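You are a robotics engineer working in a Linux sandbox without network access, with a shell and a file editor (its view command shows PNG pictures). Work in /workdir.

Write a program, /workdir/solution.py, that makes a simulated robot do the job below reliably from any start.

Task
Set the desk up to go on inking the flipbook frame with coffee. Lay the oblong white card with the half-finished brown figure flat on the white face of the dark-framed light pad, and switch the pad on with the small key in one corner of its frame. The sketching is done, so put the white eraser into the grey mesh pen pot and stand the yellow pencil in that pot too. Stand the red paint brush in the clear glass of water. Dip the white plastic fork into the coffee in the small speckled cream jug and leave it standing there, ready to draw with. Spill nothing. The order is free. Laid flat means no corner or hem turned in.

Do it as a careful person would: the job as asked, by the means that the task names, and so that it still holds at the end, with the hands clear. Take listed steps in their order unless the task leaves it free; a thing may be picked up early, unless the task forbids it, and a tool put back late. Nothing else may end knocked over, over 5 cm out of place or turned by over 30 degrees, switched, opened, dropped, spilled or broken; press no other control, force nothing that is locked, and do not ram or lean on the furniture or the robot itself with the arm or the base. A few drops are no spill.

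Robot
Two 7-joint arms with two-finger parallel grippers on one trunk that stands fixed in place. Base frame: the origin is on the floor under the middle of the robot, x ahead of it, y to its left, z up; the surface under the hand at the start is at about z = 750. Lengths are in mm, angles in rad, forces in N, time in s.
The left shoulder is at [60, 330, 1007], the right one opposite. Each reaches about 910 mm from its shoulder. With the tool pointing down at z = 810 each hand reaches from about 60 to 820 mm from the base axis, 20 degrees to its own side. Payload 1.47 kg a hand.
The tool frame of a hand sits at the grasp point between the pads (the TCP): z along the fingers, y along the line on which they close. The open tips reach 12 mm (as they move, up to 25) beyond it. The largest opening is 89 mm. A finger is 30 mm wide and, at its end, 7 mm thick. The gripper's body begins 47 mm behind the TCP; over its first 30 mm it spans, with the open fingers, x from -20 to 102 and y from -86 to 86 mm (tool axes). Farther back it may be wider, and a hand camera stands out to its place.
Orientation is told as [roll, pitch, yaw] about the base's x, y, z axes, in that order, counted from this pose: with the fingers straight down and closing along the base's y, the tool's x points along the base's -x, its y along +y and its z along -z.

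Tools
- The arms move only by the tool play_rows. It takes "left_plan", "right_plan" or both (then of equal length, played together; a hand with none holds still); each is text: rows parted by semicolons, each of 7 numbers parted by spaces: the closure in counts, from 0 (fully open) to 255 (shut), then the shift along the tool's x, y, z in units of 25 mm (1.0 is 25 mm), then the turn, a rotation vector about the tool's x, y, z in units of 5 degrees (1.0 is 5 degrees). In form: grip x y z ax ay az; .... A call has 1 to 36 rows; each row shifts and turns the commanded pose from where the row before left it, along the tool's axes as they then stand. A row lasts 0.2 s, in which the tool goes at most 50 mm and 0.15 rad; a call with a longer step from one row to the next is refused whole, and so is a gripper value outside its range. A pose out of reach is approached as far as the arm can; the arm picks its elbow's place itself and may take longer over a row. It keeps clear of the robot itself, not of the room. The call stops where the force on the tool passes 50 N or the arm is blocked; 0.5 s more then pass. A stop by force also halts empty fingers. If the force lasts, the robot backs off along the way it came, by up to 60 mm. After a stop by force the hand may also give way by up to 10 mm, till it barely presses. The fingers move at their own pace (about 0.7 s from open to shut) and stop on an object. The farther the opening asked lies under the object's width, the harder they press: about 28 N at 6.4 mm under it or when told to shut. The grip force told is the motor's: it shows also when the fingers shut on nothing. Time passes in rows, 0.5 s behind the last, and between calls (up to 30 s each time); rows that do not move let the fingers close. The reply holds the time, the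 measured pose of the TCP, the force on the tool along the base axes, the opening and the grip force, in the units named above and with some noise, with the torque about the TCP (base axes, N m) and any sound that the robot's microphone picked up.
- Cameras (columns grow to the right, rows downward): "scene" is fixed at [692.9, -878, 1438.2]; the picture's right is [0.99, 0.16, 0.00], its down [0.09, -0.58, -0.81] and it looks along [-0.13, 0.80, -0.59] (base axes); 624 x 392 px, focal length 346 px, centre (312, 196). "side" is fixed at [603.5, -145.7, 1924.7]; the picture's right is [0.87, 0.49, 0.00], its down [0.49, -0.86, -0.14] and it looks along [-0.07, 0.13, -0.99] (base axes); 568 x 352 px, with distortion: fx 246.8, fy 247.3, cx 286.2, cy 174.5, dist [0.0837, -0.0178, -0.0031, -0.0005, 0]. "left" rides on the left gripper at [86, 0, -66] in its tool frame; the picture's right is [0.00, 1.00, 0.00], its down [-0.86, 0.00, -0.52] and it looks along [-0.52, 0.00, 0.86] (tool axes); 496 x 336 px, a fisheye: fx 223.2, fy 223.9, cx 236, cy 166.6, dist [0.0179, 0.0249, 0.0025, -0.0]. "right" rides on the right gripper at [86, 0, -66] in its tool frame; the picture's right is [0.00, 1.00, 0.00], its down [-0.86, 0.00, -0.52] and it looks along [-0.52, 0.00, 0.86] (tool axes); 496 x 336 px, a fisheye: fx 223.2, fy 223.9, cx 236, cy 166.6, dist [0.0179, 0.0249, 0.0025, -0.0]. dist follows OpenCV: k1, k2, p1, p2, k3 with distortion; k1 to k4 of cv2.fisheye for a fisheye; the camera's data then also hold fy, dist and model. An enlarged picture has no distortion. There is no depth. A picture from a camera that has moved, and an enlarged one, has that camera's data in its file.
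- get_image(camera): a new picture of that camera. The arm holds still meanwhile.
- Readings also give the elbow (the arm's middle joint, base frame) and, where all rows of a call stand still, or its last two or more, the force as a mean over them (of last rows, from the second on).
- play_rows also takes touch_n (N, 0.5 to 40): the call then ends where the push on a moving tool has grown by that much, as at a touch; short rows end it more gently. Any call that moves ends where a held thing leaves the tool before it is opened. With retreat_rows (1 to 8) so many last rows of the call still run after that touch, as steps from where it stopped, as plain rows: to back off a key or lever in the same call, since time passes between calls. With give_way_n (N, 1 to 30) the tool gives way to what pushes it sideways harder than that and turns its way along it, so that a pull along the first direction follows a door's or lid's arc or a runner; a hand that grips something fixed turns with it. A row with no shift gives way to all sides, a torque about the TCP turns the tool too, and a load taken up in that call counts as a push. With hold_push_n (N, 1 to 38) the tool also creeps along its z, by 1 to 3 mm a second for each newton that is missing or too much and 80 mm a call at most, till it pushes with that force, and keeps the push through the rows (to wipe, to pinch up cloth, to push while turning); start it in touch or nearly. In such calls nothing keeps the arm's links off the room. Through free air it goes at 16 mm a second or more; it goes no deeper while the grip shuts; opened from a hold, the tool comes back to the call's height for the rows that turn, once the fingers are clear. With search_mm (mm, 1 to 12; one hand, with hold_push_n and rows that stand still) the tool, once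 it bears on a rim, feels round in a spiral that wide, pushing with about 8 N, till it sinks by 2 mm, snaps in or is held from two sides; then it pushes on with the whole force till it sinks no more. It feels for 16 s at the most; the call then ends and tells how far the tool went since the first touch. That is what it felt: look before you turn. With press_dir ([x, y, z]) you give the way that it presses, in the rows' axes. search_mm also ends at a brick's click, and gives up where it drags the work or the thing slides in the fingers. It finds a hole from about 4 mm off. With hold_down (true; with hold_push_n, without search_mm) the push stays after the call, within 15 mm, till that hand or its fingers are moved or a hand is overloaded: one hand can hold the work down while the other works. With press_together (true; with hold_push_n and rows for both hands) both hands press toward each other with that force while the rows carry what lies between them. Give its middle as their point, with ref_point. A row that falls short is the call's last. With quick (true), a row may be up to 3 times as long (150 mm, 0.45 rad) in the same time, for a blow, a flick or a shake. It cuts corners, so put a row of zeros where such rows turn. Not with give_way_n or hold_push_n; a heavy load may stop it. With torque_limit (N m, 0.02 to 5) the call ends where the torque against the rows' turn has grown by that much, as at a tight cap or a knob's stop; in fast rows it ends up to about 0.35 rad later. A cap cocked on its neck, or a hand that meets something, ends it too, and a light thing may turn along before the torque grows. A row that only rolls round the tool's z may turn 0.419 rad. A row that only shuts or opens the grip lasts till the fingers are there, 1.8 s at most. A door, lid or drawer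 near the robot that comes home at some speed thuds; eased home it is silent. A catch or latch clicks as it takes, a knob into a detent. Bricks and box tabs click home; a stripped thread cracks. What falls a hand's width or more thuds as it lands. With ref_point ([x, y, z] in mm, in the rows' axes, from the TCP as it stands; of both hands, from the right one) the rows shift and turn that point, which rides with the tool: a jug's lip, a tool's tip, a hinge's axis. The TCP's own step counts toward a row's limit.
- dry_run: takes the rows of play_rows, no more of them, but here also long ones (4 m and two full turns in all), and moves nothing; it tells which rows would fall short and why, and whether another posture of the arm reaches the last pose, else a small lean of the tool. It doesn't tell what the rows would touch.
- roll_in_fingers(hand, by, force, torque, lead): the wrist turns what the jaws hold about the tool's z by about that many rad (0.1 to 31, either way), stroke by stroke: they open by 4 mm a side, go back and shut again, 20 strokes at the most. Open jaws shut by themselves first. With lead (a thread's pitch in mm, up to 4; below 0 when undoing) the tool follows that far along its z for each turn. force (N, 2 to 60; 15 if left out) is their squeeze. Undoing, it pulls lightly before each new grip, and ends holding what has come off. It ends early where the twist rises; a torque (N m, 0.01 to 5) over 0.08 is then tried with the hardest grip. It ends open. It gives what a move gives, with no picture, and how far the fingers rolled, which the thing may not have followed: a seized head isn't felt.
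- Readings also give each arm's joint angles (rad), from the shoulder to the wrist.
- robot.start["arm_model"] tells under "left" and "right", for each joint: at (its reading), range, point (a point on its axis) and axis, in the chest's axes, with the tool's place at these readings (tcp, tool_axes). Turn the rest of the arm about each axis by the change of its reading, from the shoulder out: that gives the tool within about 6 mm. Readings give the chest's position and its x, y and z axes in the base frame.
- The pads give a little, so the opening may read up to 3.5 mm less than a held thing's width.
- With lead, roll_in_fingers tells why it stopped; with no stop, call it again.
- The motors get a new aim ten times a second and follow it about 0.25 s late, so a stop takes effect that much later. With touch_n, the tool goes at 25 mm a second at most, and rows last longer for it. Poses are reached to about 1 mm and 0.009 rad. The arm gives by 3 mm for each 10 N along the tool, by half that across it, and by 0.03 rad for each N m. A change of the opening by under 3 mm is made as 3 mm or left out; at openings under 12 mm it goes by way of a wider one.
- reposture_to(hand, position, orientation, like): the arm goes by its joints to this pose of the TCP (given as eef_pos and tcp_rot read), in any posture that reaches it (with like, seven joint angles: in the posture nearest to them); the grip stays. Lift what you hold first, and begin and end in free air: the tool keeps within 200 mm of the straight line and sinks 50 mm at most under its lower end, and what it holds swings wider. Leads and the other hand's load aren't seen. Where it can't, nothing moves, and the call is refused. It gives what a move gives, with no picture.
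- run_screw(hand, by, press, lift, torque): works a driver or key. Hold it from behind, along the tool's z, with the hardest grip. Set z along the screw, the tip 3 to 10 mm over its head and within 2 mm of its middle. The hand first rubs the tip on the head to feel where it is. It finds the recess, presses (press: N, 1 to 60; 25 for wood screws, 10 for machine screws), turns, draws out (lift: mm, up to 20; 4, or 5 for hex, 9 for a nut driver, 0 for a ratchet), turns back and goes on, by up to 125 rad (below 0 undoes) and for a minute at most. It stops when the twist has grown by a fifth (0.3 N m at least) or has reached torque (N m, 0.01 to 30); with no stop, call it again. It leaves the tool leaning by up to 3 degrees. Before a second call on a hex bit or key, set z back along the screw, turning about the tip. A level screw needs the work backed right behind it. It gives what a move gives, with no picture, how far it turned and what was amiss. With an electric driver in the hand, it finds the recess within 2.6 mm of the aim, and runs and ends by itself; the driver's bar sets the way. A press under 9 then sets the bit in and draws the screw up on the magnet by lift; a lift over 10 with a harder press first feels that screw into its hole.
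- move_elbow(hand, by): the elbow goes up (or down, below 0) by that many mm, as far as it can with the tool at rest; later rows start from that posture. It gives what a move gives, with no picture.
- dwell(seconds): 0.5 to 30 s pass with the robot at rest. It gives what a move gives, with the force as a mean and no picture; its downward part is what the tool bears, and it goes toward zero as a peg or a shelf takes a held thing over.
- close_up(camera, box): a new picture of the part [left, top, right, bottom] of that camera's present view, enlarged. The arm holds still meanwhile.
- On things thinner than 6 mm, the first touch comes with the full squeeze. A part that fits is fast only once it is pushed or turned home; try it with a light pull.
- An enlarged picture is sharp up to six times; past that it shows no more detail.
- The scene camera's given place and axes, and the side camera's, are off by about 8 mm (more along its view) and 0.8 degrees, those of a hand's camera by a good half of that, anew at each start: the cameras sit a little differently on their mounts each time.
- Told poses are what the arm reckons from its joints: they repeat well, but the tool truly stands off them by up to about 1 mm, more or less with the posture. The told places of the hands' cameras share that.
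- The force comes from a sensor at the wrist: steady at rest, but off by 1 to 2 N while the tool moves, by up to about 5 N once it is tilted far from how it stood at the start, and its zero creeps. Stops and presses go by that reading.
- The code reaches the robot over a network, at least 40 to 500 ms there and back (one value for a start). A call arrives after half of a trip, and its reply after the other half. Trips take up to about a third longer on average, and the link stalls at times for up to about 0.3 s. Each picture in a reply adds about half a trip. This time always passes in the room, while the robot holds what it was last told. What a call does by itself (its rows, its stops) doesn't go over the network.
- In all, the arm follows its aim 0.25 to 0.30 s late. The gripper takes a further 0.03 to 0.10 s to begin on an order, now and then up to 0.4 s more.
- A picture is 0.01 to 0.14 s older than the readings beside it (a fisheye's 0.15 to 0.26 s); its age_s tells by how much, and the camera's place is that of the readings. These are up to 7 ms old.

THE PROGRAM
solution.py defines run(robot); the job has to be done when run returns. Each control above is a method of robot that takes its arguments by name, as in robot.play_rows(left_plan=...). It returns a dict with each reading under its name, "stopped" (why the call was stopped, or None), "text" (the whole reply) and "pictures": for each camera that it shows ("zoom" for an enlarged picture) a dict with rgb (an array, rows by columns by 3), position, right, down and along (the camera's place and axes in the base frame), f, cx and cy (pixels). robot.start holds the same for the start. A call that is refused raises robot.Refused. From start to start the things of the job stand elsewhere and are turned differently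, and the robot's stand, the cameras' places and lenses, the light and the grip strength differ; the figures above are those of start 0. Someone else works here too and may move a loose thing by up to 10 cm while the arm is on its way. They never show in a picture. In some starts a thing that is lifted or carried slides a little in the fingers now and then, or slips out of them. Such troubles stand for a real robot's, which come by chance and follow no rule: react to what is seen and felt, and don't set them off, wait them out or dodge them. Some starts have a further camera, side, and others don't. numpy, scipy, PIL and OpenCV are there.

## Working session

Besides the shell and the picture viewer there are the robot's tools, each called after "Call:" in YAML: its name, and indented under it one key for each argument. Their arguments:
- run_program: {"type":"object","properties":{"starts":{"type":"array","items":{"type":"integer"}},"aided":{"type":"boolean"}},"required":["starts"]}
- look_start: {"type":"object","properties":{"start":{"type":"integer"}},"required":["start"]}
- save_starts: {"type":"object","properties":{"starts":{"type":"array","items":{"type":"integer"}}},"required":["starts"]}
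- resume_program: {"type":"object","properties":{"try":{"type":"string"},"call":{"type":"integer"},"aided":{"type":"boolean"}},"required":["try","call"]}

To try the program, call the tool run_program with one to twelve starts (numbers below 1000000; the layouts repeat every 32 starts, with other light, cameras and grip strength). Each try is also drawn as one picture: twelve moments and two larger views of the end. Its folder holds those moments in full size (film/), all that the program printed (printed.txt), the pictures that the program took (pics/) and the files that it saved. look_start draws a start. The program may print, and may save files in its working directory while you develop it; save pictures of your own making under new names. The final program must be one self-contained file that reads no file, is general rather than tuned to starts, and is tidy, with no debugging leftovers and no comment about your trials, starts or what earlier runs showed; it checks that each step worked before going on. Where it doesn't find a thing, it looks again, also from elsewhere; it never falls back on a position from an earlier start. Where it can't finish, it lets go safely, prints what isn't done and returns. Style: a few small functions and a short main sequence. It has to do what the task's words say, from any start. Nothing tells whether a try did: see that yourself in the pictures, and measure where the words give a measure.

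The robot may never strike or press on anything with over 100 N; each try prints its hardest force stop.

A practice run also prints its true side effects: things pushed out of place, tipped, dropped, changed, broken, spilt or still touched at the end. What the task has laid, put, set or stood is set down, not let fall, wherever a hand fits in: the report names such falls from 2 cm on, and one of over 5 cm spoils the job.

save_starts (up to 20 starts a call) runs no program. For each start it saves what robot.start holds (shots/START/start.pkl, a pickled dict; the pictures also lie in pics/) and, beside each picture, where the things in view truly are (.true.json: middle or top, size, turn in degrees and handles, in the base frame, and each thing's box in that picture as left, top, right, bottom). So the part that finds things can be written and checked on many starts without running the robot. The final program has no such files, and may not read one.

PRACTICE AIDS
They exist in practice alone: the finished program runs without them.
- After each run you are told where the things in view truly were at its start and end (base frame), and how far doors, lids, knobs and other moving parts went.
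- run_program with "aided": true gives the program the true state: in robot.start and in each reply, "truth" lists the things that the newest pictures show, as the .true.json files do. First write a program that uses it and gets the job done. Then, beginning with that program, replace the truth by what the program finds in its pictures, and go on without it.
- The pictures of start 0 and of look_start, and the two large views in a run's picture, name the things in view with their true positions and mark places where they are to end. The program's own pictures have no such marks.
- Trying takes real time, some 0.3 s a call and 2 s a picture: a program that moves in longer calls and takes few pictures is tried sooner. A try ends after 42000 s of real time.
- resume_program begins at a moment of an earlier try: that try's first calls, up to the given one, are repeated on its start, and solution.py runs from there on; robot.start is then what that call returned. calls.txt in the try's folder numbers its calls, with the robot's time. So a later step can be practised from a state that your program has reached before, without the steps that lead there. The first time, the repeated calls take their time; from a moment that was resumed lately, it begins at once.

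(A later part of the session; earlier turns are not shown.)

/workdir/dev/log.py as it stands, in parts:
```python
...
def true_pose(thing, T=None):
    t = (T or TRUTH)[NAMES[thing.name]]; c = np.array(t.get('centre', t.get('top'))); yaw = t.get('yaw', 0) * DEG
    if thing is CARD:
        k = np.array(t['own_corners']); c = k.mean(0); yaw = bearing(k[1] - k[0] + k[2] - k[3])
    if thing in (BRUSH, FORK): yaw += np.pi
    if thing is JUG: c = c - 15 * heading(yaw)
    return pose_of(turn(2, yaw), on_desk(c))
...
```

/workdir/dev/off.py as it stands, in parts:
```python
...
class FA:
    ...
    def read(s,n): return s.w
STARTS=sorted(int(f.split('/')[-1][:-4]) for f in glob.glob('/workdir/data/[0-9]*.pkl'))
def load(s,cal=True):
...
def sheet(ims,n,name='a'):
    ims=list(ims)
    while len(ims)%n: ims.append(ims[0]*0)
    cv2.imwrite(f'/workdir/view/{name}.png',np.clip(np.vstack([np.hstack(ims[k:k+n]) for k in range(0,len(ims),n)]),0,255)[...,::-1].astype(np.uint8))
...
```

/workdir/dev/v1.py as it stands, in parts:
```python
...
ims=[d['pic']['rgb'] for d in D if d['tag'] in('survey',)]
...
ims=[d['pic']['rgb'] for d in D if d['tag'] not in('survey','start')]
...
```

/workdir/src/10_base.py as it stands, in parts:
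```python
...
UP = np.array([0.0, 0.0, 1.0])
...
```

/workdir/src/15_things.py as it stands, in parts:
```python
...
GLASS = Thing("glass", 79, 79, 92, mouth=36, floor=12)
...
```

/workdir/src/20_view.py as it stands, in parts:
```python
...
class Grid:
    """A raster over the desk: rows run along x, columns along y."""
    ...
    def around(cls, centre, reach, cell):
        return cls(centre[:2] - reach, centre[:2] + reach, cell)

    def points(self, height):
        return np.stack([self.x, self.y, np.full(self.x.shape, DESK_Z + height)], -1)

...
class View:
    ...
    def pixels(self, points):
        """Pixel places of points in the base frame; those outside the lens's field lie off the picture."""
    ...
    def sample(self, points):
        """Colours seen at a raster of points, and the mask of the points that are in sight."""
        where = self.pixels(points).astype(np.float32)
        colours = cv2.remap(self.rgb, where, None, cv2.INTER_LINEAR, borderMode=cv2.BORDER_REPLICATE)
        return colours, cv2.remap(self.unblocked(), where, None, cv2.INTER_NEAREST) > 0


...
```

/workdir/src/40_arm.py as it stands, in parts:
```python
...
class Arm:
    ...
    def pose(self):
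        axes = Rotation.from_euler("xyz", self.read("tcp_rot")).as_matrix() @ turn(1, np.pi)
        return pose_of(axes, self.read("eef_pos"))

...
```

```bash
cd /workdir; cat src/60_tools.py src/70_card.py src/90_main.py
```

```text
# ---------------------------------------------------------------- putting the tools away

HOVER = 55.0
FINGER_ROOM = 22.0


def spun(place, angle, about=0.0):
    """A thing's pose turned on the desk, about a point on its own x axis."""
    return place @ pose_of(turn(2, angle), np.array([about, 0, 0]), (about, 0, 0))


def grasp_on(along, tilt, yaw=0.0):
    """The tool's pose in a thing's frame: leaning along it, with the fingers' lowest edge on the desk."""
    return pose_of(leaning(yaw, tilt), np.array([along, 0, 0]), (-FINGER_HALF_WIDTH, 0, FINGER_REACH))


def on_tip(thing, tip, yaw, lean):
    """A thing's pose when it stands on its tip and leans away from a heading."""
    return pose_of(turn(2, yaw) @ turn(1, np.pi / 2 - lean), tip, (thing.length / 2, 0, thing.height / 2))


def way_in(thing, grasp, centre, yaw, aside=0.0):
    """Tool poses over a thing's vessel, down in it, with the thing leant on the rim, and drawn back."""
    vessel = HOME[thing]
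    if thing is ERASER:
        return [pose_of(leaning(yaw, 0), on_desk(centre, vessel.height + rise)) for rise in (90, 30)]
    depth, off_centre = vessel.height - vessel.floor, 0.55 * vessel.mouth
    foot = on_desk(centre, vessel.floor) + off_centre * heading(yaw + aside)
    slant = np.arctan2(off_centre * np.cos(aside), depth)
    to_rim = off_centre * np.cos(aside) + np.sqrt((vessel.mouth - 5) ** 2 - (off_centre * np.sin(aside)) ** 2)
    leant = on_tip(thing, foot, yaw, np.arctan2(to_rim, depth)) @ grasp
    return [on_tip(thing, on_desk(centre, vessel.height + 25) - 25 * np.tan(slant) * heading(yaw), yaw, slant) @ grasp,
            on_tip(thing, foot, yaw, slant) @ grasp, leant, shifted(leant, -55 * leant[:3, 2])]


def stow_options(desk, thing, place):
    """Ways to grasp a thing by its rear end, turn it tip down at once, and take it into its vessel."""
    options = []
    tilts = np.array([60, 50] if thing is ERASER else [55, 42, 28, 14]) * DEG
    for flip, tilt, yaw in product(range(1 + thing.either_end), tilts, np.arange(12) * 30 * DEG):
        lying, grasp = spun(place, flip * np.pi), grasp_on(thing.grip_at, tilt)
        tool, inward = lying @ grasp, way_in(thing, grasp, desk.places[HOME[thing]][:, 3], yaw)
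        twist = abs(wrap(yaw - bearing(lying[:, 0])))
        for share in (0.2, 0.6):
            raised = shifted(inward[0], (1 - share) * (tool - inward[0])[:3, 3] * [1, 1, 0])
            way = [shifted(tool, HOVER * UP), tool, shifted(tool, 12 * UP), raised, *inward]
            options.append(Option(share + 0.5 * twist + (3 * tilts[0] - 3 * tilt), way, (lying, grasp, yaw)))
    return options


def shift_options(desk, thing, target):
    """Ways to carry a thing low over the desk to another place. Fingers set askew turn it as they shut."""
    options = []
    for skew, grip_at in product(np.array([0, -35, 35]) * DEG, np.array([0.4, 1.2]) * thing.grip_at):
        lying = spun(desk.places[thing], skew, grip_at)
        way = [shifted(lying, HOVER * UP), lying, shifted(lying, 17 * UP), shifted(target, 17 * UP), target]
        if (desk.gaps(thing, steps_between(lying, target, 30, 0.2), VESSELS).min() > 8
                and not (skew and desk.gaps(thing, [lying], {*THINGS} - {CARD})[0] < 5)):
            for tilt, yaw in product(np.array([5, 25, 50]) * DEG, (0, np.pi)):
                grasp = grasp_on(grip_at, tilt, yaw)
                options.append(Option(3 * abs(skew) + tilt - grip_at / 100, [pose @ grasp for pose in way], grasp))
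    return options


def check_held(arm, thing):
    if not 0.4 * thing.grip_width < arm.read("grip_width") < thing.grip_width + 4:
        raise Failed(f"the {thing.name} is not in the fingers")


def pick_up(desk, arm, thing, place, tool):
    """Look once more from just above, feel for the desk and shut the fingers on the thing."""
    seen = find(thing, [desk.look(arm)], place)
    if seen is None or np.abs(apply(seen, thing.outline) - apply(place, thing.outline)).max() > 15:
        raise Failed(f"the {thing.name} is no longer where it lay")
    tool = seen @ np.linalg.inv(place) @ tool
    arm.move(shifted(tool, 25 * UP), opening=thing.grip_width + FINGER_ROOM, step=8)
    if arm.move(shifted(tool, 2.5 * UP), step=4, touch_n=4):
        raise Failed(f"the fingers met something beside the {thing.name}")
    arm.settle(6)
    note('touch', arm.pose[2, 3] - tool[2, 3], arm.read('wrist_force'))
    arm.move(opening=0)
    note('shut', arm.read('grip_width'), arm.read('gripper_force'), arm.read('wrist_force'))
    check_held(arm, thing)


def lay_within_reach(desk, thing):
    """Lay a thing on a free part of the desk, turned so that it can be taken to its vessel from there."""
    place, shoulder = desk.places[thing], SHOULDER["left" if desk.places[HOME[thing]][1, 3] > 0 else "right"]
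    spots = [on_desk(spot) for spot in product(desk.edge + np.arange(130, 400, 65), np.arange(-520, 400, 65))]
    targets = [flat_pose(spot, bearing(spot - shoulder) + twist) for spot in spots for twist in (0, -0.8, 0.8)]
    targets.sort(key=lambda target: np.linalg.norm(apply(target, thing.outline) - apply(place, thing.outline)))
    opening = thing.grip_width + FINGER_ROOM
    for target in targets:
        options = shift_options(desk, thing, target) if desk.gaps(thing, [target], THINGS)[0] > 35 else []
        if desk.plan(options, opening) and desk.plan(stow_options(desk, thing, target), opening):
            break
    else:
        raise Failed(f"the {thing.name} lies out of reach")
    arm, option = desk.approach(options, opening)
    note('SHIFT', thing.name, arm.side, option.penalty, target[:2, 3], bearing(target[:, 0]) / DEG)
    pick_up(desk, arm, thing, place, option.way[1])
    desk.places[thing] = target
    arm.move(*option.way[2:4], step=15)
    inhand(desk, arm, thing, option.detail)
    arm.move(shifted(option.way[4], UP), step=3, touch_n=3)
    arm.move(opening=opening)
    arm.move(shifted(arm.aim, HOVER * UP), step=15)
    arm.move(opening=FULL_OPENING)


def drop_eraser(arm, over):
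    """Reach into the pot as far as the hand fits, so that the eraser all but stands on its floor."""
    if not arm.move(shifted(over, -105 * UP), step=4, touch_n=3):
        arm.move(shifted(over, -116 * UP), step=1.5, touch_n=2)
    note('eraser depth', over[2, 3] - arm.pose[2, 3], arm.read('wrist_force'))
    if over[2, 3] - arm.pose[2, 3] < 95:
        raise Failed("the eraser did not go down into the pot")
    arm.move(opening=ERASER.grip_width + 3)
    arm.move(over, step=10)


def stand_in(arm, thing, grasp, centre, yaw):
    """Feel a stick's tip down to the vessel's floor, lean the stick on the rim and let go."""
    for aside in np.array([0, 70, -70, 180]) * DEG:
        over, down, leant, back = way_in(thing, grasp, centre, yaw, aside)
        arm.move(over, step=15)
        if not arm.move(shifted(down, 12 * UP), step=4, touch_n=2.5):
            arm.move(shifted(down, -4 * UP), step=1.5, touch_n=2)
        rise = arm.pose[2, 3] - down[2, 3]
        note('rise', rise, arm.read('wrist_force'))
        if rise < 20:
            arm.move(shifted(leant, (rise + 1) * UP), step=4, touch_n=2.5)
            inhand(arm.desk, arm, thing, grasp)
            arm.move(opening=thing.grip_width + FINGER_ROOM)
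            arm.move(shifted(arm.aim, (back - leant)[:3, 3]), step=10)
            return
    raise Failed(f"the {thing.name} did not go down into the {HOME[thing].name}")


def stow(desk, thing):
    """Put a tool into its vessel."""
    vessel, opening = HOME[thing], thing.grip_width + FINGER_ROOM
    desk.locate(vessel)
    if not desk.plan(stow_options(desk, thing, desk.locate(thing)), opening):
        lay_within_reach(desk, thing)
        desk.locate(thing)
    arm, option = desk.approach(stow_options(desk, thing, desk.places[thing]), opening)
    lying, grasp, yaw = option.detail
    note('PLAN', thing.name, arm.side, np.arccos(-grasp[2, 2]) / DEG, wrap(yaw - bearing(lying[:, 0])) / DEG, arm.joints)
    pick_up(desk, arm, thing, lying, option.way[1])
    arm.move(*option.way[2:4])
    inhand(desk, arm, thing, grasp)
    arm.move(option.way[4])
    check_held(arm, thing)
    inhand(desk, arm, thing, grasp)
    desk.places[vessel] = find(vessel, [], desk.places[vessel])
    if thing is ERASER:
        over = way_in(thing, grasp, desk.places[vessel][:, 3], yaw)[0]
        arm.move(over)
        drop_eraser(arm, over)
    else:
        stand_in(arm, thing, grasp, desk.places[vessel][:, 3], yaw)
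    desk.stowed.add(thing)
    arm.move(shifted(arm.aim, 30 * UP), opening=FULL_OPENING)
    desk.look_at(on_desk(desk.places[vessel][:, 3], vessel.height), 280)
    t = TRUTH[NAMES[thing.name]]; note('END', thing.name, t['centre'], t['tilt'], t['foot_top_z'])


# ---------------------------------------------------------------- the card and the light pad

OVERHANG = 30.0
SLIDE_OPENING = 61.0
PINCH_TILT = 51 * DEG
PINCH_HEIGHT = 25.5  # the robot lets the TCP no lower above its own stand


def edgewise(yaw, tilt, flip):
    """Tool axes leaning toward a heading with one finger above the other."""
    return leaning(yaw, tilt) @ turn(2, flip * np.pi / 2)


def slide_options(route, height):
    """Ways to press two fingertips on the card and lead it through some places."""
    options, away = [], np.sign(route[-1][0, 1])
    for tilt, flip, offset in product(np.array([6, 18, 32, -15, -30]) * DEG, (1, -1), (0, -35, 35)):
        axes = leaning(away * np.pi / 2, tilt) @ np.diag([flip, flip, 1])
        lowest = (-flip * np.sign(tilt) * FINGER_HALF_WIDTH, 0, 21.5)
        fingers = pose_of(axes, np.array([offset, (8 if tilt > 0 else 30) * away, height]), lowest)
        way = [place @ fingers for place in route]
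        way = [shifted(way[0], HOVER * UP), *way, shifted(way[-1], HOVER * UP)]
        options.append(Option(2 * abs(tilt) + abs(offset) / 35, way))
    return options


def slide_card(desk, options):
    arm, option = desk.approach(options, SLIDE_OPENING)
    _, first, *rest, clear = option.way
    arm.move(shifted(first, 8 * UP), opening=SLIDE_OPENING, step=12)
    arm.move(shifted(first, -5 * UP), step=1.5, touch_n=2)
    arm.move(*rest, step=10, hold_push_n=4.5, press_dir=(-first[2, :3]).tolist())
    arm.move(clear, step=12)
    arm.move(opening=FULL_OPENING)
    desk.places[CARD] = rest[-1] @ np.linalg.inv(first) @ desk.places[CARD]


def pinch_opening(desk):
    """The wider the fingers, the deeper the lower one gets under the card; the robot's stand limits that."""
    return 40.0 if desk.edge < ROBOT_FRONT + 40 else 48.0


def carry_options(desk, card):
    """Ways to pinch the card where it overhangs the desk, take it to the pad, lay it down and draw back."""
    options = []
    centre = on_desk(desk.places[PAD][:, 3], PAD.height)
    inward = card[:3, 1] * np.sign(card[0, 1])
    half = pinch_opening(desk) / 2
    to_edge = (PINCH_HEIGHT - half * np.sin(PINCH_TILT)) / np.cos(PINCH_TILT)
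    for flip, twist in product((1, -1), np.array([0, 20, -20, 40, -40, 60, -60, 80, -80]) * DEG):
        pinch = pose_of(edgewise(bearing(inward), PINCH_TILT, flip), card[:3, 3] - inward * CARD.width / 2,
                        (0, flip * half, to_edge))
        yaw = bearing(desk.places[PAD][:, 1]) + twist
        axes, far_edge = edgewise(yaw, PINCH_TILT, flip), centre + (CARD.width / 2 - 6) * heading(yaw)
        landed = pose_of(axes, far_edge + 3 * UP, (0, 0, to_edge + CARD.width))
        laid = pose_of(axes, far_edge - 82 * heading(yaw) + 11 * UP, (0, 0, FINGER_REACH))
        path = filled_in([card, flat_pose(centre, bearing(card[:, 0]) + yaw - bearing(inward))], 30)
        for rise in (20, 170) if desk.gaps(CARD, path, VESSELS).min() > 15 else (170,):
            over = shifted(landed, rise * UP)
            before = shifted(pinch, -22 * inward)
            way = [shifted(before, 70 * UP), before, pinch, shifted(pinch, (over - pinch)[2, 3] * UP + 30 * inward),
                   over, landed, laid, shifted(laid, -32 * heading(yaw) + 3 * UP)]
            options.append(Option(1.5 * abs(twist) + rise / 200, way, flip))
    return options


def free_route(desk, end):
    """Places that lead the card to `end` past everything else, or None. It may begin hard by another thing."""
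    card = desk.places[CARD]
    ahead, aside = (end - card)[:2, 3]
    detours = sorted(range(-200, 201, 25), key=lambda detour: abs(detour) + abs(detour - aside))
    for detour, shares in ((0, ()), *product(detours, ((0.25, 0.75), (0, 0.5), (0.5, 1), (0, 1)))):
        vias = [flat_pose(card[:2, 3] + (share * ahead, detour), bearing(end[:, 0])) for share in shares]
        route = [card, *vias, end]
        room = desk.gaps(CARD, filled_in(route, 10), THINGS)
        if (room >= np.minimum(room[0] - 1 + 4 * np.maximum(np.arange(len(room)) - 6, 0), 12)).all():
            return route
    return None


def ways_to_edge(desk):
    """Ways to slide the card until it overhangs the desk's front edge, at a place where it can be pinched."""
    card = desk.places[CARD]
    for aside in sorted(range(-400, 401, 25), key=abs):
        end = flat_pose((desk.edge + CARD.width / 2 - OVERHANG, card[1, 3] + aside), np.sign(card[1, 0]) * np.pi / 2)
        route = desk.gaps(CARD, [end], THINGS)[0] > 12 and free_route(desk, end)
        if route and desk.plan(slide_options(route, 0), SLIDE_OPENING) and desk.plan(carry_options(desk, end), 22):
            return slide_options(route, 0)
    raise Failed("there is no free way to slide the card to the desk's edge")


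def carry_card(desk):
    arm, option = desk.approach(carry_options(desk, desk.places[CARD]), 22)
    _, before, pinch, lifted, over, landed, laid, back = option.way
    note('CARRY', arm.side, option.penalty, bearing(laid[:, 2]) / DEG, over[2, 3], arm.joints)
    desk.look(arm)
    arm.move(shifted(before, 12 * UP), opening=pinch_opening(desk), step=12)
    t = arm.move(before, pinch, step=4, touch_n=3)
    note('at pinch', t, arm.pose[:3, 3] - pinch[:3, 3], arm.read('wrist_force'))
    arm.move(shifted(pinch, 8 * UP), opening=0, step=2)
    arm.move(lifted, step=15)
    note('card width', arm.read('grip_width'))
    desk.look(arm); note('card in hand', apply(np.linalg.inv(arm.pose), TRUTH['half-inked card']['own_corners']).ravel())
    if arm.read("grip_width") < 0.4:
        raise Failed("the card is not in the fingers")
    arm.move(over, landed)
    desk.look(arm); note('card in hand', apply(np.linalg.inv(arm.pose), TRUTH['half-inked card']['own_corners']).ravel())
    arm.move(laid, step=6)
    lift = -7 * option.detail * laid[:3, 1]
    arm.move(shifted(laid, lift), opening=14, step=3)
    arm.move(shifted(back, lift - 5 * UP), step=5)
    arm.move(shifted(back, HOVER * UP), step=15)
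    arm.move(opening=FULL_OPENING)
    desk.places[CARD] = desk.places[PAD]


def card_on_pad(desk):
    """How far the card keeps inside the pad's white face, below 0 where it sticks out."""
    corners = apply(np.linalg.inv(desk.places[PAD]) @ desk.places[CARD], CARD.outline)
    return -FACE.distance_to(corners).max()


def lay_card(desk):
    """Slide the card over the desk's edge, lift it onto the pad there and square it up on the face."""
    for _ in range(8):
        card = desk.locate(CARD)
        note('CARD', card[:2, 3], bearing(card[:, 0]) / DEG, card_on_pad(desk), TRUTH['half-inked card']['top_z'])
        if card_on_pad(desk) > 9:
            return
        if card_on_pad(desk) > -80:
            square = spun(desk.places[PAD], np.pi * (card[:3, 0] @ desk.places[PAD][:3, 0] < 0))
            slide_card(desk, slide_options([card, square], PAD.height))
        elif abs(card[0, 3] - CARD.width / 2 + OVERHANG - desk.edge) < 7 and abs(card[0, 0]) < 0.15:
            carry_card(desk)
        else:
            slide_card(desk, ways_to_edge(desk))
    raise Failed("the card does not come to lie on the pad")


def press_key(desk, force):
    key, options = apply(desk.places[PAD], KEY_ON_PAD), []
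    for yaw, tilt, flip in product(np.arange(-90, 91, 30) * DEG, np.array([15, 30, 45]) * DEG, (1, -1)):
        on_key = pose_of(edgewise(yaw, tilt, flip), key, (0, 4 * flip, FINGER_REACH))
        options.append(Option(2 * tilt, [shifted(on_key, 70 * UP), on_key]))
    arm, option = desk.approach(options, 0)
    above, on_key = option.way
    arm.move(opening=0)
    arm.move(shifted(on_key, 6 * UP), step=15)
    t = arm.move(shifted(on_key, -(5 + 0.35 * force) * UP), step=1, touch_n=force)
    note('key', arm.side, t, arm.pose[2, 3] - on_key[2, 3], arm.read('wrist_force'))
    clicked = 'click' in desk.readings['text']
    arm.move(above, step=15)
    arm.move(opening=FULL_OPENING)
    return clicked


def switch_on(desk):
    """Press the key, each time a little harder, until the face glows."""
    for force in (8, 16, 26, 38):
        desk.locate(PAD)
        if press_key(desk, force):
            desk.locate(PAD)
            return
    raise Failed("the pad does not light up")


def run(robot):
    desk = Desk(robot)
    desk.survey()
    sticks = sorted((PENCIL, FORK, BRUSH), key=lambda t: desk.gaps(t, [desk.places[t]], {*VESSELS} - {HOME[t]})[0])
    for thing in (PAD, ERASER, *sticks, CARD):
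        for attempt in range(4):
            try:
                switch_on(desk) if thing is PAD else lay_card(desk) if thing is CARD else stow(desk, thing)
                break
            except Failed as failure:
                note('FAILED', thing.name, failure)
                for arm in desk.arms:
                    if arm.opening < 80:
                        note('at', arm.pose[:3, 3], arm.pose[:3, 2], arm.joints)
                        arm.move(opening=30); arm.move(shifted(arm.aim, 50 * UP)); arm.move(opening=89)
                if 'out of reach' in str(failure): break
    for arm in desk.arms:
        arm.park()
```

```bash
cd /workdir; cat dev/log.py dev/aid.py dev/off.py dev/v2.py dev/v3.py dev/t_plan.py dev/t_cal.py; cat shots/0/pics/*scene*.true.json | python -c "
import json,sys
d=json.load(sys.stdin)
for t in (d if isinstance(d,list) else d.get('things',d)): print(json.dumps(t)[:420])"
```

```text
# ======== development logging
import pickle, traceback, time
np.set_printoptions(precision=1, suppress=True, linewidth=200)
NAMES = {'eraser': 'eraser', 'pencil': 'pencil', 'brush': 'paint brush', 'fork': 'stained plastic fork', 'pen pot': 'pen pot',
         'glass': 'rinsing glass', 'jug': 'small coffee jug', 'card': 'half-inked card', 'light pad': 'light pad face'}
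TRUTH = {}; LOG = []; CLOCK = [0]; FRESH = set()
def note(*a): print(f'[{CLOCK[0]:.0f}s #{len(LOG)}]', *[round(float(x), 1) if isinstance(x, (float, np.floating)) else x for x in a], flush=True, file=open('notes.txt', 'a'))
def true_pose(thing, T=None):
    t = (T or TRUTH)[NAMES[thing.name]]; c = np.array(t.get('centre', t.get('top'))); yaw = t.get('yaw', 0) * DEG
    if thing is CARD:
        k = np.array(t['own_corners']); c = k.mean(0); yaw = bearing(k[1] - k[0] + k[2] - k[3])
    if thing in (BRUSH, FORK): yaw += np.pi
    if thing is JUG: c = c - 15 * heading(yaw)
    return pose_of(turn(2, yaw), on_desk(c))
_call, _look, _init, _run = Desk.call, Desk.look, Desk.__init__, run
def call(self, name, **k):
    try: r = _call(self, name, **k)
    except Failed as e: note('REFUSED', name, str(e)[:200]); raise
    CLOCK[0] = r.get('clock', CLOCK[0])
    if r.get('pictures'):
        FRESH.clear()
        for t in r.get('truth', []): TRUTH[t['name']] = t; FRESH.add(t['name'])
    for l in r['text'].split('\n'):
        if 'heard' in l or 'short' in l: note(name, l[:200])
    if r.get('stopped') and 'as much as was asked' not in r['stopped']: note(name, 'STOPPED', r['stopped'])
    return r
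def look(self, arm, box=None):
    v = _look(self, arm, box)
    fr = [(f.f_code.co_name, getattr(f.f_locals.get('thing'), 'name', None)) for f, _ in traceback.walk_stack(__import__('sys')._getframe(1))][:5]
    LOG.append(dict(tag=fr, side=arm.side, pic=v.picture, truth=dict(TRUTH), fresh=set(FRESH), pose=arm.pose, opening=v.opening,
                    stowed=[t.name for t in self.stowed], places={t.name: p for t, p in self.places.items()}, cal=arm.camera_error))
    return v
def init(self, robot):
    _init(self, robot)
    for t in robot.start.get('truth', []): TRUTH[t['name']] = t
Desk.call, Desk.look, Desk.__init__ = call, look, init
def run(robot):
    t0 = time.time()
    try: _run(robot)
    finally:
        note('cpu', time.process_time(), 'wall', time.time() - t0)
        pickle.dump(LOG, open('data.pkl', 'wb'))
def find(thing, views, near):
    p = true_pose(thing)
    if thing.either_end and near is not None and p[:3, 0] @ near[:3, 0] < 0: p = p @ pose_of(turn(2, np.pi), np.zeros(3))
    if near is not None and np.abs(p - near).max() > 2: note('MOVED', thing.name, near[:2, 3], p[:2, 3], wrap(bearing(p[:, 0]) - bearing(near[:, 0])) / DEG)
    return p
def survey(self):
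    for arm in self.arms:
        sg = 1 if arm.side == 'left' else -1
        if all(n in TRUTH for n in NAMES.values()): break
        for x, y, yaw in SURVEY:
            cam = pose_of(leaning(sg * yaw * DEG, 5 * DEG) @ turn(2, np.pi / 2), np.array([x, sg * y, 1150.]))
            arm.travel(arm.posture_for([cam @ np.linalg.inv(CAMERA_IN_TOOL)], 89)[1]); self.look(arm)
    for t in (ERASER, PENCIL, BRUSH, FORK, POT, GLASS, JUG, CARD, PAD): self.places[t] = true_pose(t)
    self.edge = self.places[PAD][0, 3] - 395
Desk.survey = survey
def inhand(desk, arm, thing, grasp):
    desk.look(arm); t = TRUTH[NAMES[thing.name]]; want = arm.pose @ np.linalg.inv(grasp)
    note('inhand', thing.name, NAMES[thing.name] in FRESH, 'w', arm.read('grip_width'), apply(np.linalg.inv(want), t['centre']) - [0, 0, thing.height / 2], 'tilt', t['tilt'], 'want', np.arccos(want[2, 2]) / DEG, t['foot_top_z'])
import pickle,glob,time,sys,types
src=''.join(open(f).read() for f in sorted(glob.glob('/workdir/src/*.py')))+open('/workdir/dev/log.py').read()
exec(src)
class FA:
    def __init__(s): s.camera_error=np.eye(4); s.w=89
    def read(s,n): return s.w
STARTS=sorted(int(f.split('/')[-1][:-4]) for f in glob.glob('/workdir/data/[0-9]*.pkl'))
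def load(s,cal=True):
    old=isinstance(s,int)
    D=pickle.load(open(f'/workdir/data/{s}.pkl' if old else f'/workdir/runs/{s}/data.pkl','rb'));A={'left':FA(),'right':FA()}
    for d in D: A[d['side']].w=d.get('opening',89); d['view']=View(d['pic'],A[d['side']])
    if cal:
        C=pickle.load(open('/workdir/data/cal.pkl','rb')); n=s if old else int(s.split('start')[1])
        for h in A:
            own=[d['cal'] for d in D if d['side']==h and 'cal' in d and np.abs(d['cal']-np.eye(4)).max()>0]
            A[h].camera_error=own[-1] if own else C.get((n,h),np.eye(4))
    return D,A
def sheet(ims,n,name='a'):
    ims=list(ims)
    while len(ims)%n: ims.append(ims[0]*0)
    cv2.imwrite(f'/workdir/view/{name}.png',np.clip(np.vstack([np.hstack(ims[k:k+n]) for k in range(0,len(ims),n)]),0,255)[...,::-1].astype(np.uint8))
BY={t.name:t for t in THINGS}; BYT={NAMES[t.name]:t for t in THINGS}
import pickle,sys,cv2,numpy as np
D=pickle.load(open(f'/workdir/runs/{sys.argv[1]}/data.pkl','rb'))
idx=[int(a) for a in sys.argv[3:]] or range(len(D)); S=int(sys.argv[2]); n=max(1,min(len(idx),2000//S))
ims=[]
for i in idx:
    p=D[i]['pic']['rgb']; im=np.zeros((S,S,3),np.uint8); h=p.shape[0]*S//p.shape[1]
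    im[:h]=cv2.resize(p,(S,h),interpolation=cv2.INTER_AREA)[:S]; cv2.putText(im,str(i),(2,14),0,.5,(0,255,0)); ims.append(im)
while len(ims)%n: ims.append(ims[0]*0)
cv2.imwrite('/workdir/view/a.png',np.vstack([np.hstack(ims[k:k+n]) for k in range(0,len(ims),n)])[...,::-1])
exec(open('/workdir/dev/off.py').read())
rows=[[] for _ in range(7)]
for s in STARTS:
    D,A=load(s);T=D[-1]['truth'];V=[d['view'] for d in D if d['tag'] in('start','survey')]
    k=0
    for th,hs in ((GLASS,(0,55)),(POT,(4,)),(JUG,(60,))):
        g=Grid.around(true_pose(th,T)[:,3],70,140/160)
        for h in hs:
            acc=0;W=1e-9
            for v in V:
                c,m=v.sample(g.points(h)); w=(m/np.linalg.norm(g.points(h)-v.pose[:3,3],axis=2)**4*1e10)[...,None]; acc=acc+c*w;W=W+w
            rows[k].append(255*(acc/W/255)**.6);k+=1
        v=[d['view'] for d in D if d['tag']==NAMES[th.name]][0]
        rows[k].append(255*(v.sample(g.points(th.height))[0]/255)**.6);k+=1
sheet(sum(rows,[]),12)
exec(open('/workdir/solution.py').read())
import sys; sys.path.insert(0,'/workdir/dev')
from summ import truth
class R: pass
class Done(Exception): pass
def ap(self,options,opening,arms=None):
    a,j,o=self.plan(options,opening); t=o.way[-1]@np.linalg.inv(o.detail); raise Done(f'shift {a.side} pen {o.penalty:.1f} to {t[:2,3]} {bearing(t[:,0])/DEG:.0f}')
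Desk.approach=ap
for s in ([int(a) for a in sys.argv[1:]] or range(20)):
    r=R(); r.start=pickle.load(open(f'/workdir/shots/{s}/start.pkl','rb')); TRUTH.clear(); TRUTH.update(truth(s))
    d=Desk(r); d.survey(); o=[]; t0=time.time()
    for th in (ERASER,*sorted((PENCIL, FORK, BRUSH), key=lambda t: d.gaps(t, [d.places[t]], {*VESSELS} - {HOME[t]})[0])):
        p=d.plan(stow_options(d,th,d.places[th]),th.grip_width+22)
        if p: m=f'{p[0].side} {np.arccos(-p[2].detail[1][2,2])/DEG:.0f} tw {wrap(p[2].detail[2]-bearing(p[2].detail[0][:,0]))/DEG:.0f} c {p[0].posture_for(p[2].way,th.grip_width+22)[0]:.1f}'
        else:
            try: lay_within_reach(d,th)
            except (Done,Failed) as e: m=str(e)
        o.append(f'{th.name}: '+m); d.stowed.add(th)
    try:
        a,j,op=d.plan(ways_to_edge(d),61); end=op.way[-2]@np.linalg.inv(op.way[1])@d.places[CARD]
        b,j,oq=d.plan(carry_options(d,end),22); o.append(f'card {a.side} via {op.way[2][:2,3]} to {end[:2,3]} {b.side} {bearing(oq.way[-1][:,2])/DEG:.0f} z {oq.way[4][2,3]:.0f}')
    except Failed as e: o.append(str(e))
    print(s,' | '.join(o),round(time.time()-t0,1),flush=True)
exec(open('/workdir/dev/off.py').read())
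G=Grid((150,-800),(1100,620),1.5);C={}
def cen(v,c,h,r):
    g=Grid.around(np.array(c),r,0.5);col,seen=v.sample(g.points(h));gr=col.min(2)
    m=gr>0.5*(np.percentile(gr,97)+np.percentile(gr,20));m=ndimage.binary_fill_holes(m);m=cv2.morphologyEx(m.astype(np.uint8),cv2.MORPH_OPEN,np.ones((50,50)))
    L,n=ndimage.label(m);k=L[L.shape[0]//2,L.shape[1]//2]
    if not k or not seen[ndimage.binary_dilation(L==k,iterations=6)].all(): return np.full(2,np.nan)
    return g.place(ndimage.center_of_mass(L==k))[:2]-c[:2]
for s in STARTS:
    D,A=load(s,False)
    for h in A:
        t=time.time();V=[d['view'] for d in D if d['side']==h and d['tag'] in('start','survey')]
        T=D[-1]['truth']
        tests=[(d['view'],T['light pad face']['top'],9,130) for d in D if d['tag']=='light pad face' and h=='left']+[(d['view'],T['half-inked card']['centre'],0,110) for d in D if d['tag']=='half-inked card' and h=='left']+[(v,T['half-inked card']['centre'],0,110) for v in (V[0],V[2])]
        e0=[cen(*x) for x in tests]
        E=A[h].camera_error=C[s,h]=mount_error(V,G)
        print(s,h,E[:3,3],Rotation.from_matrix(E[:3,:3]).as_rotvec()/DEG*10,'before',np.ravel(e0),'after',np.ravel([cen(*x) for x in tests]),round(time.time()-t,1))
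pickle.dump(C,open('/workdir/data/cal.pkl','wb'))
{"name": "half-inked card", "centre": [660.0, -20.0, 750.0], "corners": [[708.0, -96.0, 750.0], [708.0, 56.0, 750.0], [612.0, 56.0, 750.0], [612.0, -96.0, 750.0]], "top_z": 750.0, "own_corners": [[612.0, 56.0, 750.0], [612.0, -96.0, 750.0], [708.0, -96.0, 750.0], [708.0, 56.0, 750.0]], "lies_open": 1.0, "box": [327, 195, 361, 228]}
{"name": "light pad face", "top": [725.0, 220.0, 759.0], "size": [200.0, 136.0], "yaw": -90.0}
{"name": "eraser", "centre": [389.0, -54.0, 755.0], "size": [50.0, 20.0, 11.0], "yaw": -15.0, "tilt": 0, "foot_top_z": [750.0, 761.0], "box": [250, 202, 266, 211]}
{"name": "pen pot", "centre": [577.0, 370.0, 799.0], "size": [80.0, 80.0, 98.0], "yaw": -101.0, "tilt": 0, "foot_top_z": [750.0, 848.0], "box": [322, 123, 344, 154]}
{"name": "pencil", "centre": [398.0, 59.0, 754.0], "size": [175.0, 8.0, 7.0], "yaw": -48.0, "tilt": 0, "foot_top_z": [750.0, 757.0], "box": [259, 176, 283, 201]}
{"name": "paint brush", "centre": [690.0, -473.0, 753.0], "size": [185.0, 7.0, 7.0], "yaw": 3.0, "tilt": 1, "foot_top_z": [748.0, 759.0], "box": [297, 339, 385, 351]}
{"name": "rinsing glass", "centre": [525.0, -449.0, 796.0], "size": [80.0, 78.0, 92.0], "yaw": 51.0, "tilt": 0, "foot_top_z": [750.0, 842.0], "box": [244, 283, 283, 338]}
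{"name": "stained plastic fork", "centre": [612.0, -108.0, 756.0], "size": [152.0, 22.0, 12.0], "yaw": -54.0, "tilt": 0, "foot_top_z": [750.0, 762.0], "box": [313, 211, 340, 243]}
{"name": "small coffee jug", "centre": [790.0, -223.0, 790.0], "size": [92.0, 60.0, 80.0], "yaw": -104.0, "tilt": 0, "foot_top_z": [750.0, 830.0], "handles": [[780.0, -265.0, 801.0]], "box": [378, 230, 403, 266]}
```

View /workdir/start0/pics/000_scene.png

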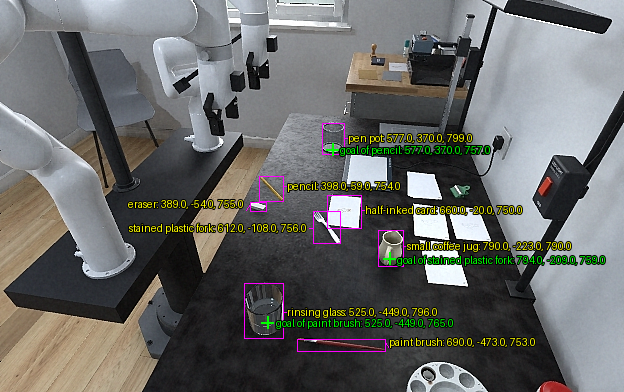

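```bash
cd /workdir; sed -i 's/sheet(sum(rows,\[\]),12)/sheet([i[:160,:160] for i in sum(rows,[])],12)/' dev/v3.py; python dev/v3.py; python - <<'E'
import pickle
D=pickle.load(open('/workdir/data/2.pkl','rb'))
for d in D: print(d['tag'],d['side'],d['pic']['rgb'].shape,[round(x) for x in d['pic']['position']], list(d.keys()))
E
```

```text
start left (336, 496, 3) [291, 105, 1136] ['tag', 'side', 'pic', 'truth', 'pose']
start right (336, 496, 3) [280, -283, 1168] ['tag', 'side', 'pic', 'truth', 'pose']
survey left (336, 496, 3) [400, 60, 1151] ['tag', 'side', 'pic', 'truth', 'pose']
survey left (336, 496, 3) [600, 40, 1151] ['tag', 'side', 'pic', 'truth', 'pose']
survey left (336, 496, 3) [600, 381, 1151] ['tag', 'side', 'pic', 'truth', 'pose']
survey left (336, 496, 3) [400, 430, 1151] ['tag', 'side', 'pic', 'truth', 'pose']
light pad face left (496, 496, 3) [726, 173, 1090] ['tag', 'side', 'pic', 'truth', 'pose']
half-inked card left (496, 496, 3) [660, -64, 1011] ['tag', 'side', 'pic', 'truth', 'pose']
pen pot left (496, 496, 3) [503, 115, 1068] ['tag', 'side', 'pic', 'truth', 'pose']
pencil left (496, 496, 3) [569, -90, 1011] ['tag', 'side', 'pic', 'truth', 'pose']
eraser left (496, 496, 3) [569, 23, 1011] ['tag', 'side', 'pic', 'truth', 'pose']
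survey right (336, 496, 3) [400, -60, 1150] ['tag', 'side', 'pic', 'truth', 'pose']
survey right (336, 496, 3) [601, -40, 1150] ['tag', 'side', 'pic', 'truth', 'pose']
survey right (336, 496, 3) [600, -380, 1150] ['tag', 'side', 'pic', 'truth', 'pose']
survey right (336, 496, 3) [400, -432, 1150] ['tag', 'side', 'pic', 'truth', 'pose']
stained plastic fork right (496, 496, 3) [850, -280, 1011] ['tag', 'side', 'pic', 'truth', 'pose']
small coffee jug right (496, 496, 3) [678, -410, 1051] ['tag', 'side', 'pic', 'truth', 'pose']
paint brush right (496, 496, 3) [609, -556, 1011] ['tag', 'side', 'pic', 'truth', 'pose']
rinsing glass right (496, 496, 3) [407, -506, 1063] ['tag', 'side', 'pic', 'truth', 'pose']
```

View /workdir/view/a.png

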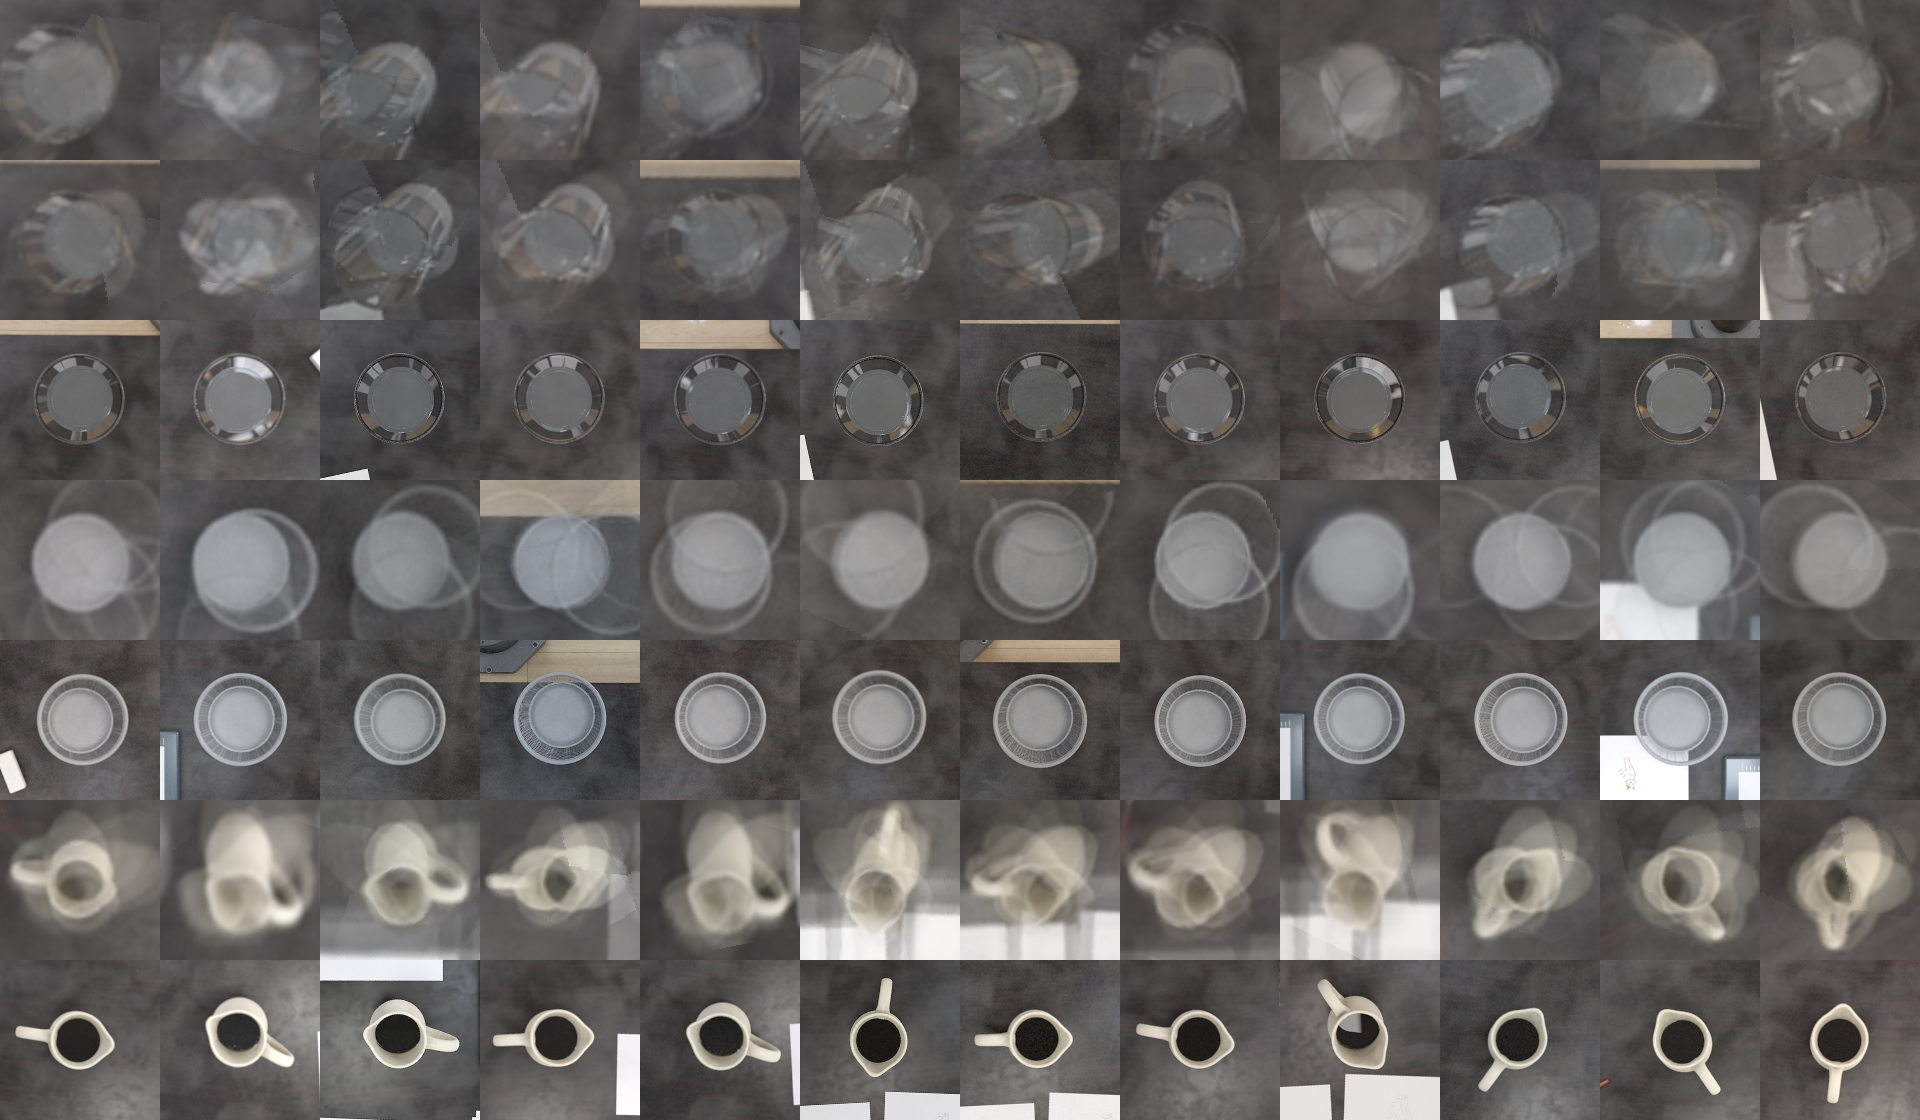

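```bash
cd /workdir; cat dev/v1.py; cat > dev/v4.py <<'E'
exec(open('/workdir/dev/off.py').read())
G=Grid((120,-900),(1120,620),1.6);ims=[]
for s in [int(a) for a in sys.argv[1:]]:
    D,A=load(s);V=[d['view'] for d in D if d['tag'] in('start','survey')]
    acc=0;W=1e-30
    for v in V:
        c,m=v.sample(G.points(3)); w=(m*(400/np.linalg.norm(G.points(3)-v.pose[:3,3],axis=2))**60)[...,None]; acc=acc+c*w;W=W+w
    ims.append(acc/W)
sheet(ims,2)
E
python dev/v4.py 2 5 9 13
```

```text
exec(open('/workdir/dev/off.py').read())
s=int(sys.argv[1])
D,A=load(s)
ims=[d['pic']['rgb'] for d in D if d['tag'] in('survey',)]
cv2.imwrite('/workdir/view/a.png',np.vstack([np.hstack(ims[:4]),np.hstack(ims[4:])])[...,::-1])
ims=[d['pic']['rgb'] for d in D if d['tag'] not in('survey','start')]
ims=[cv2.resize(i,(400,400),interpolation=cv2.INTER_AREA) for i in ims]
while len(ims)<10: ims.append(ims[0]*0)
cv2.imwrite('/workdir/view/b.png',np.vstack([np.hstack(ims[:5]),np.hstack(ims[5:])])[...,::-1])
```

View /workdir/view/a.png

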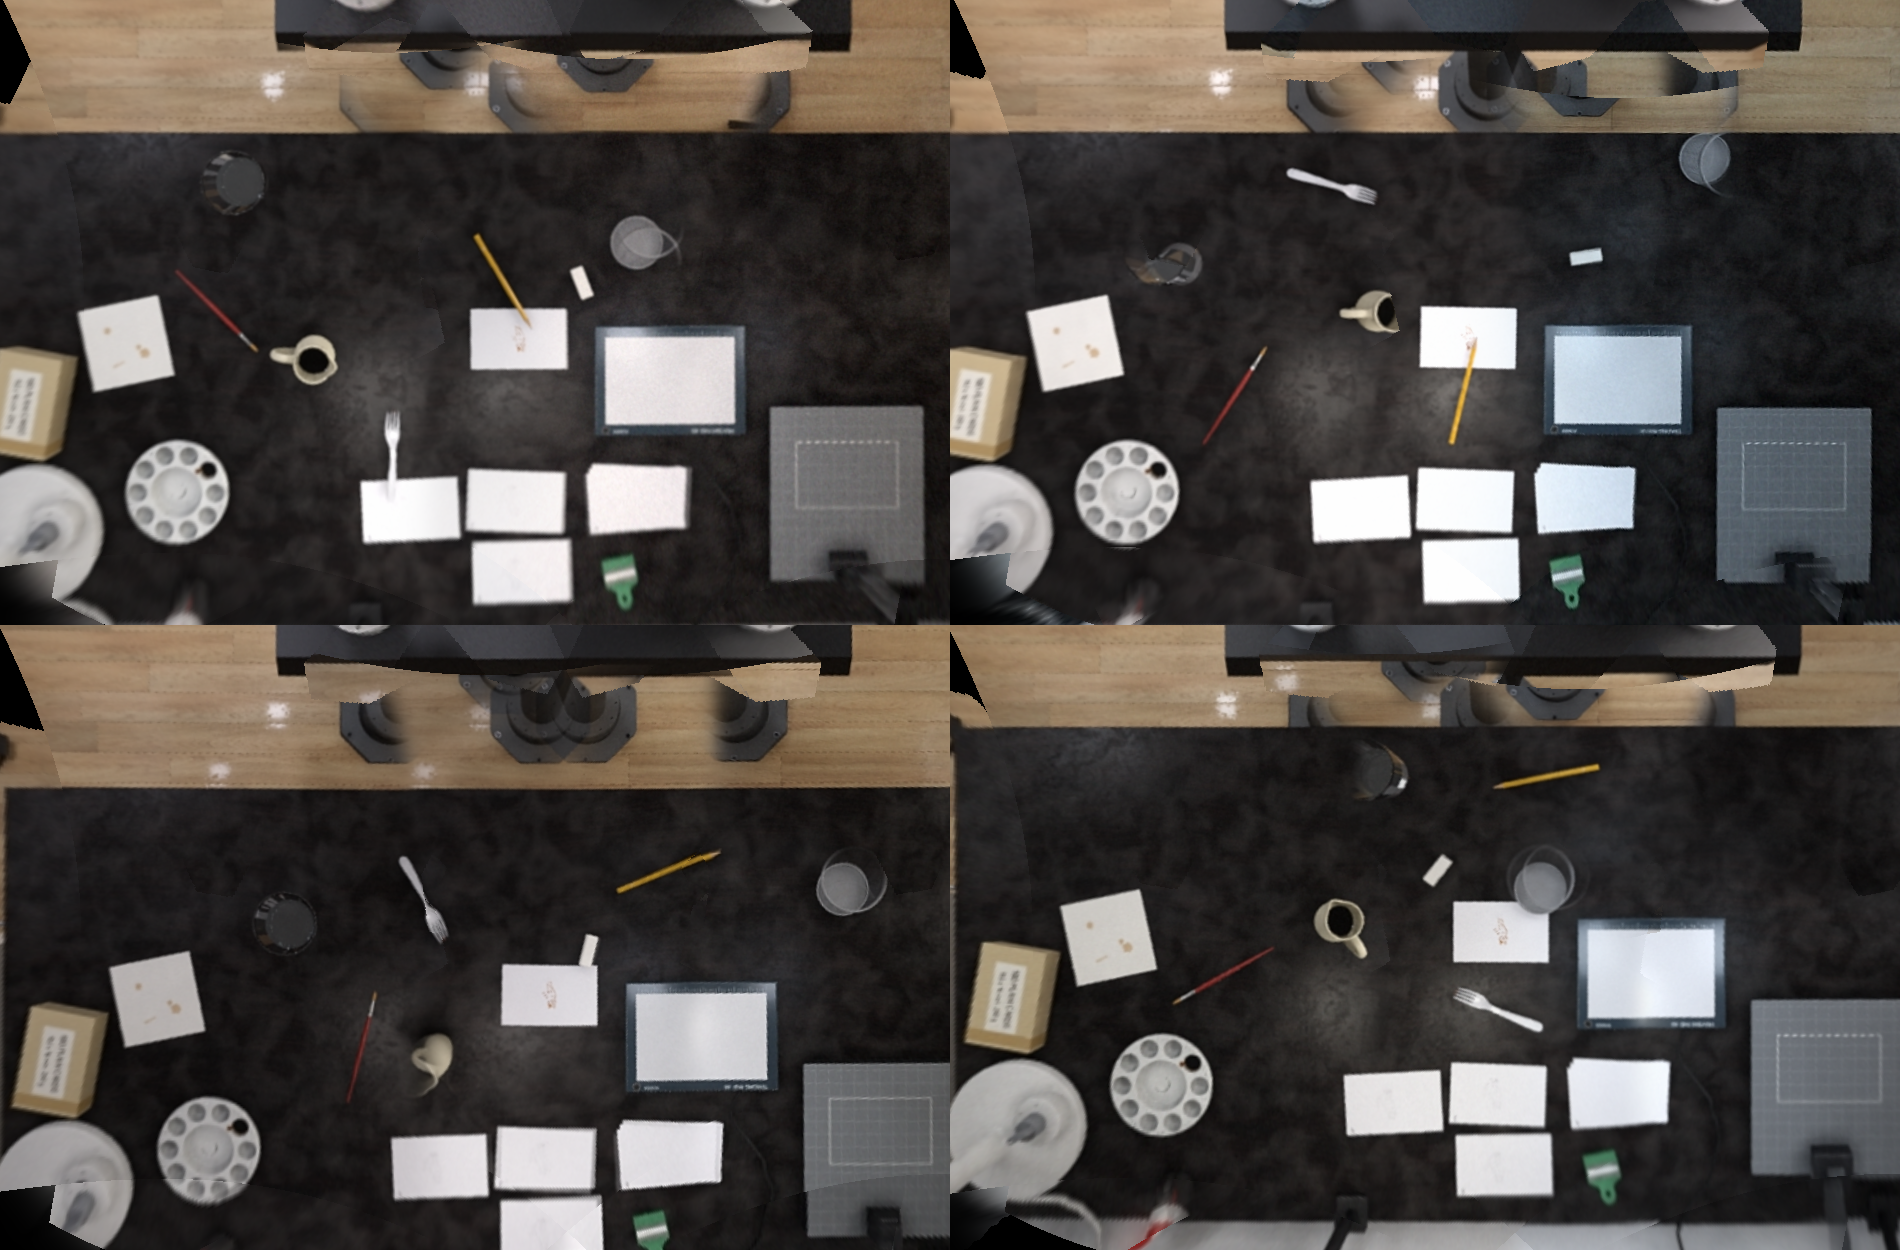

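```bash
cd /workdir; cat > dev/v5.py <<'E'
exec(open('/workdir/dev/off.py').read())
rows=[[] for _ in range(6)]
for s in STARTS:
    D,A=load(s);T=D[-1]['truth'];V=[d['view'] for d in D if d['tag'] in('start','survey')]
    c=true_pose(GLASS,T)[:3,3]
    V=[v for v in V if v.sample(np.array([[c,c+92*UP]]))[1].all()]
    V.sort(key=lambda v:np.linalg.norm(v.pose[:3,3]-c))
    g=Grid.around(c,80,1)
    for k,v in enumerate(V[:3]):
        im=v.sample(g.points(92))[0][:160,:160]
        gr=np.log(v.rgb.mean(2)+10); e=ndimage.gaussian_gradient_magnitude(gr,0.8)
        E=cv2.remap(e,v.pixels(g.points(92)).astype(np.float32),None,cv2.INTER_LINEAR)[:160,:160]
        rows[2*k].append(im*2.5); rows[2*k+1].append(np.repeat(E[...,None],3,2)*2000)
sheet(sum(rows,[]),12)
E
python dev/v5.py
```

```text
(no output)
```

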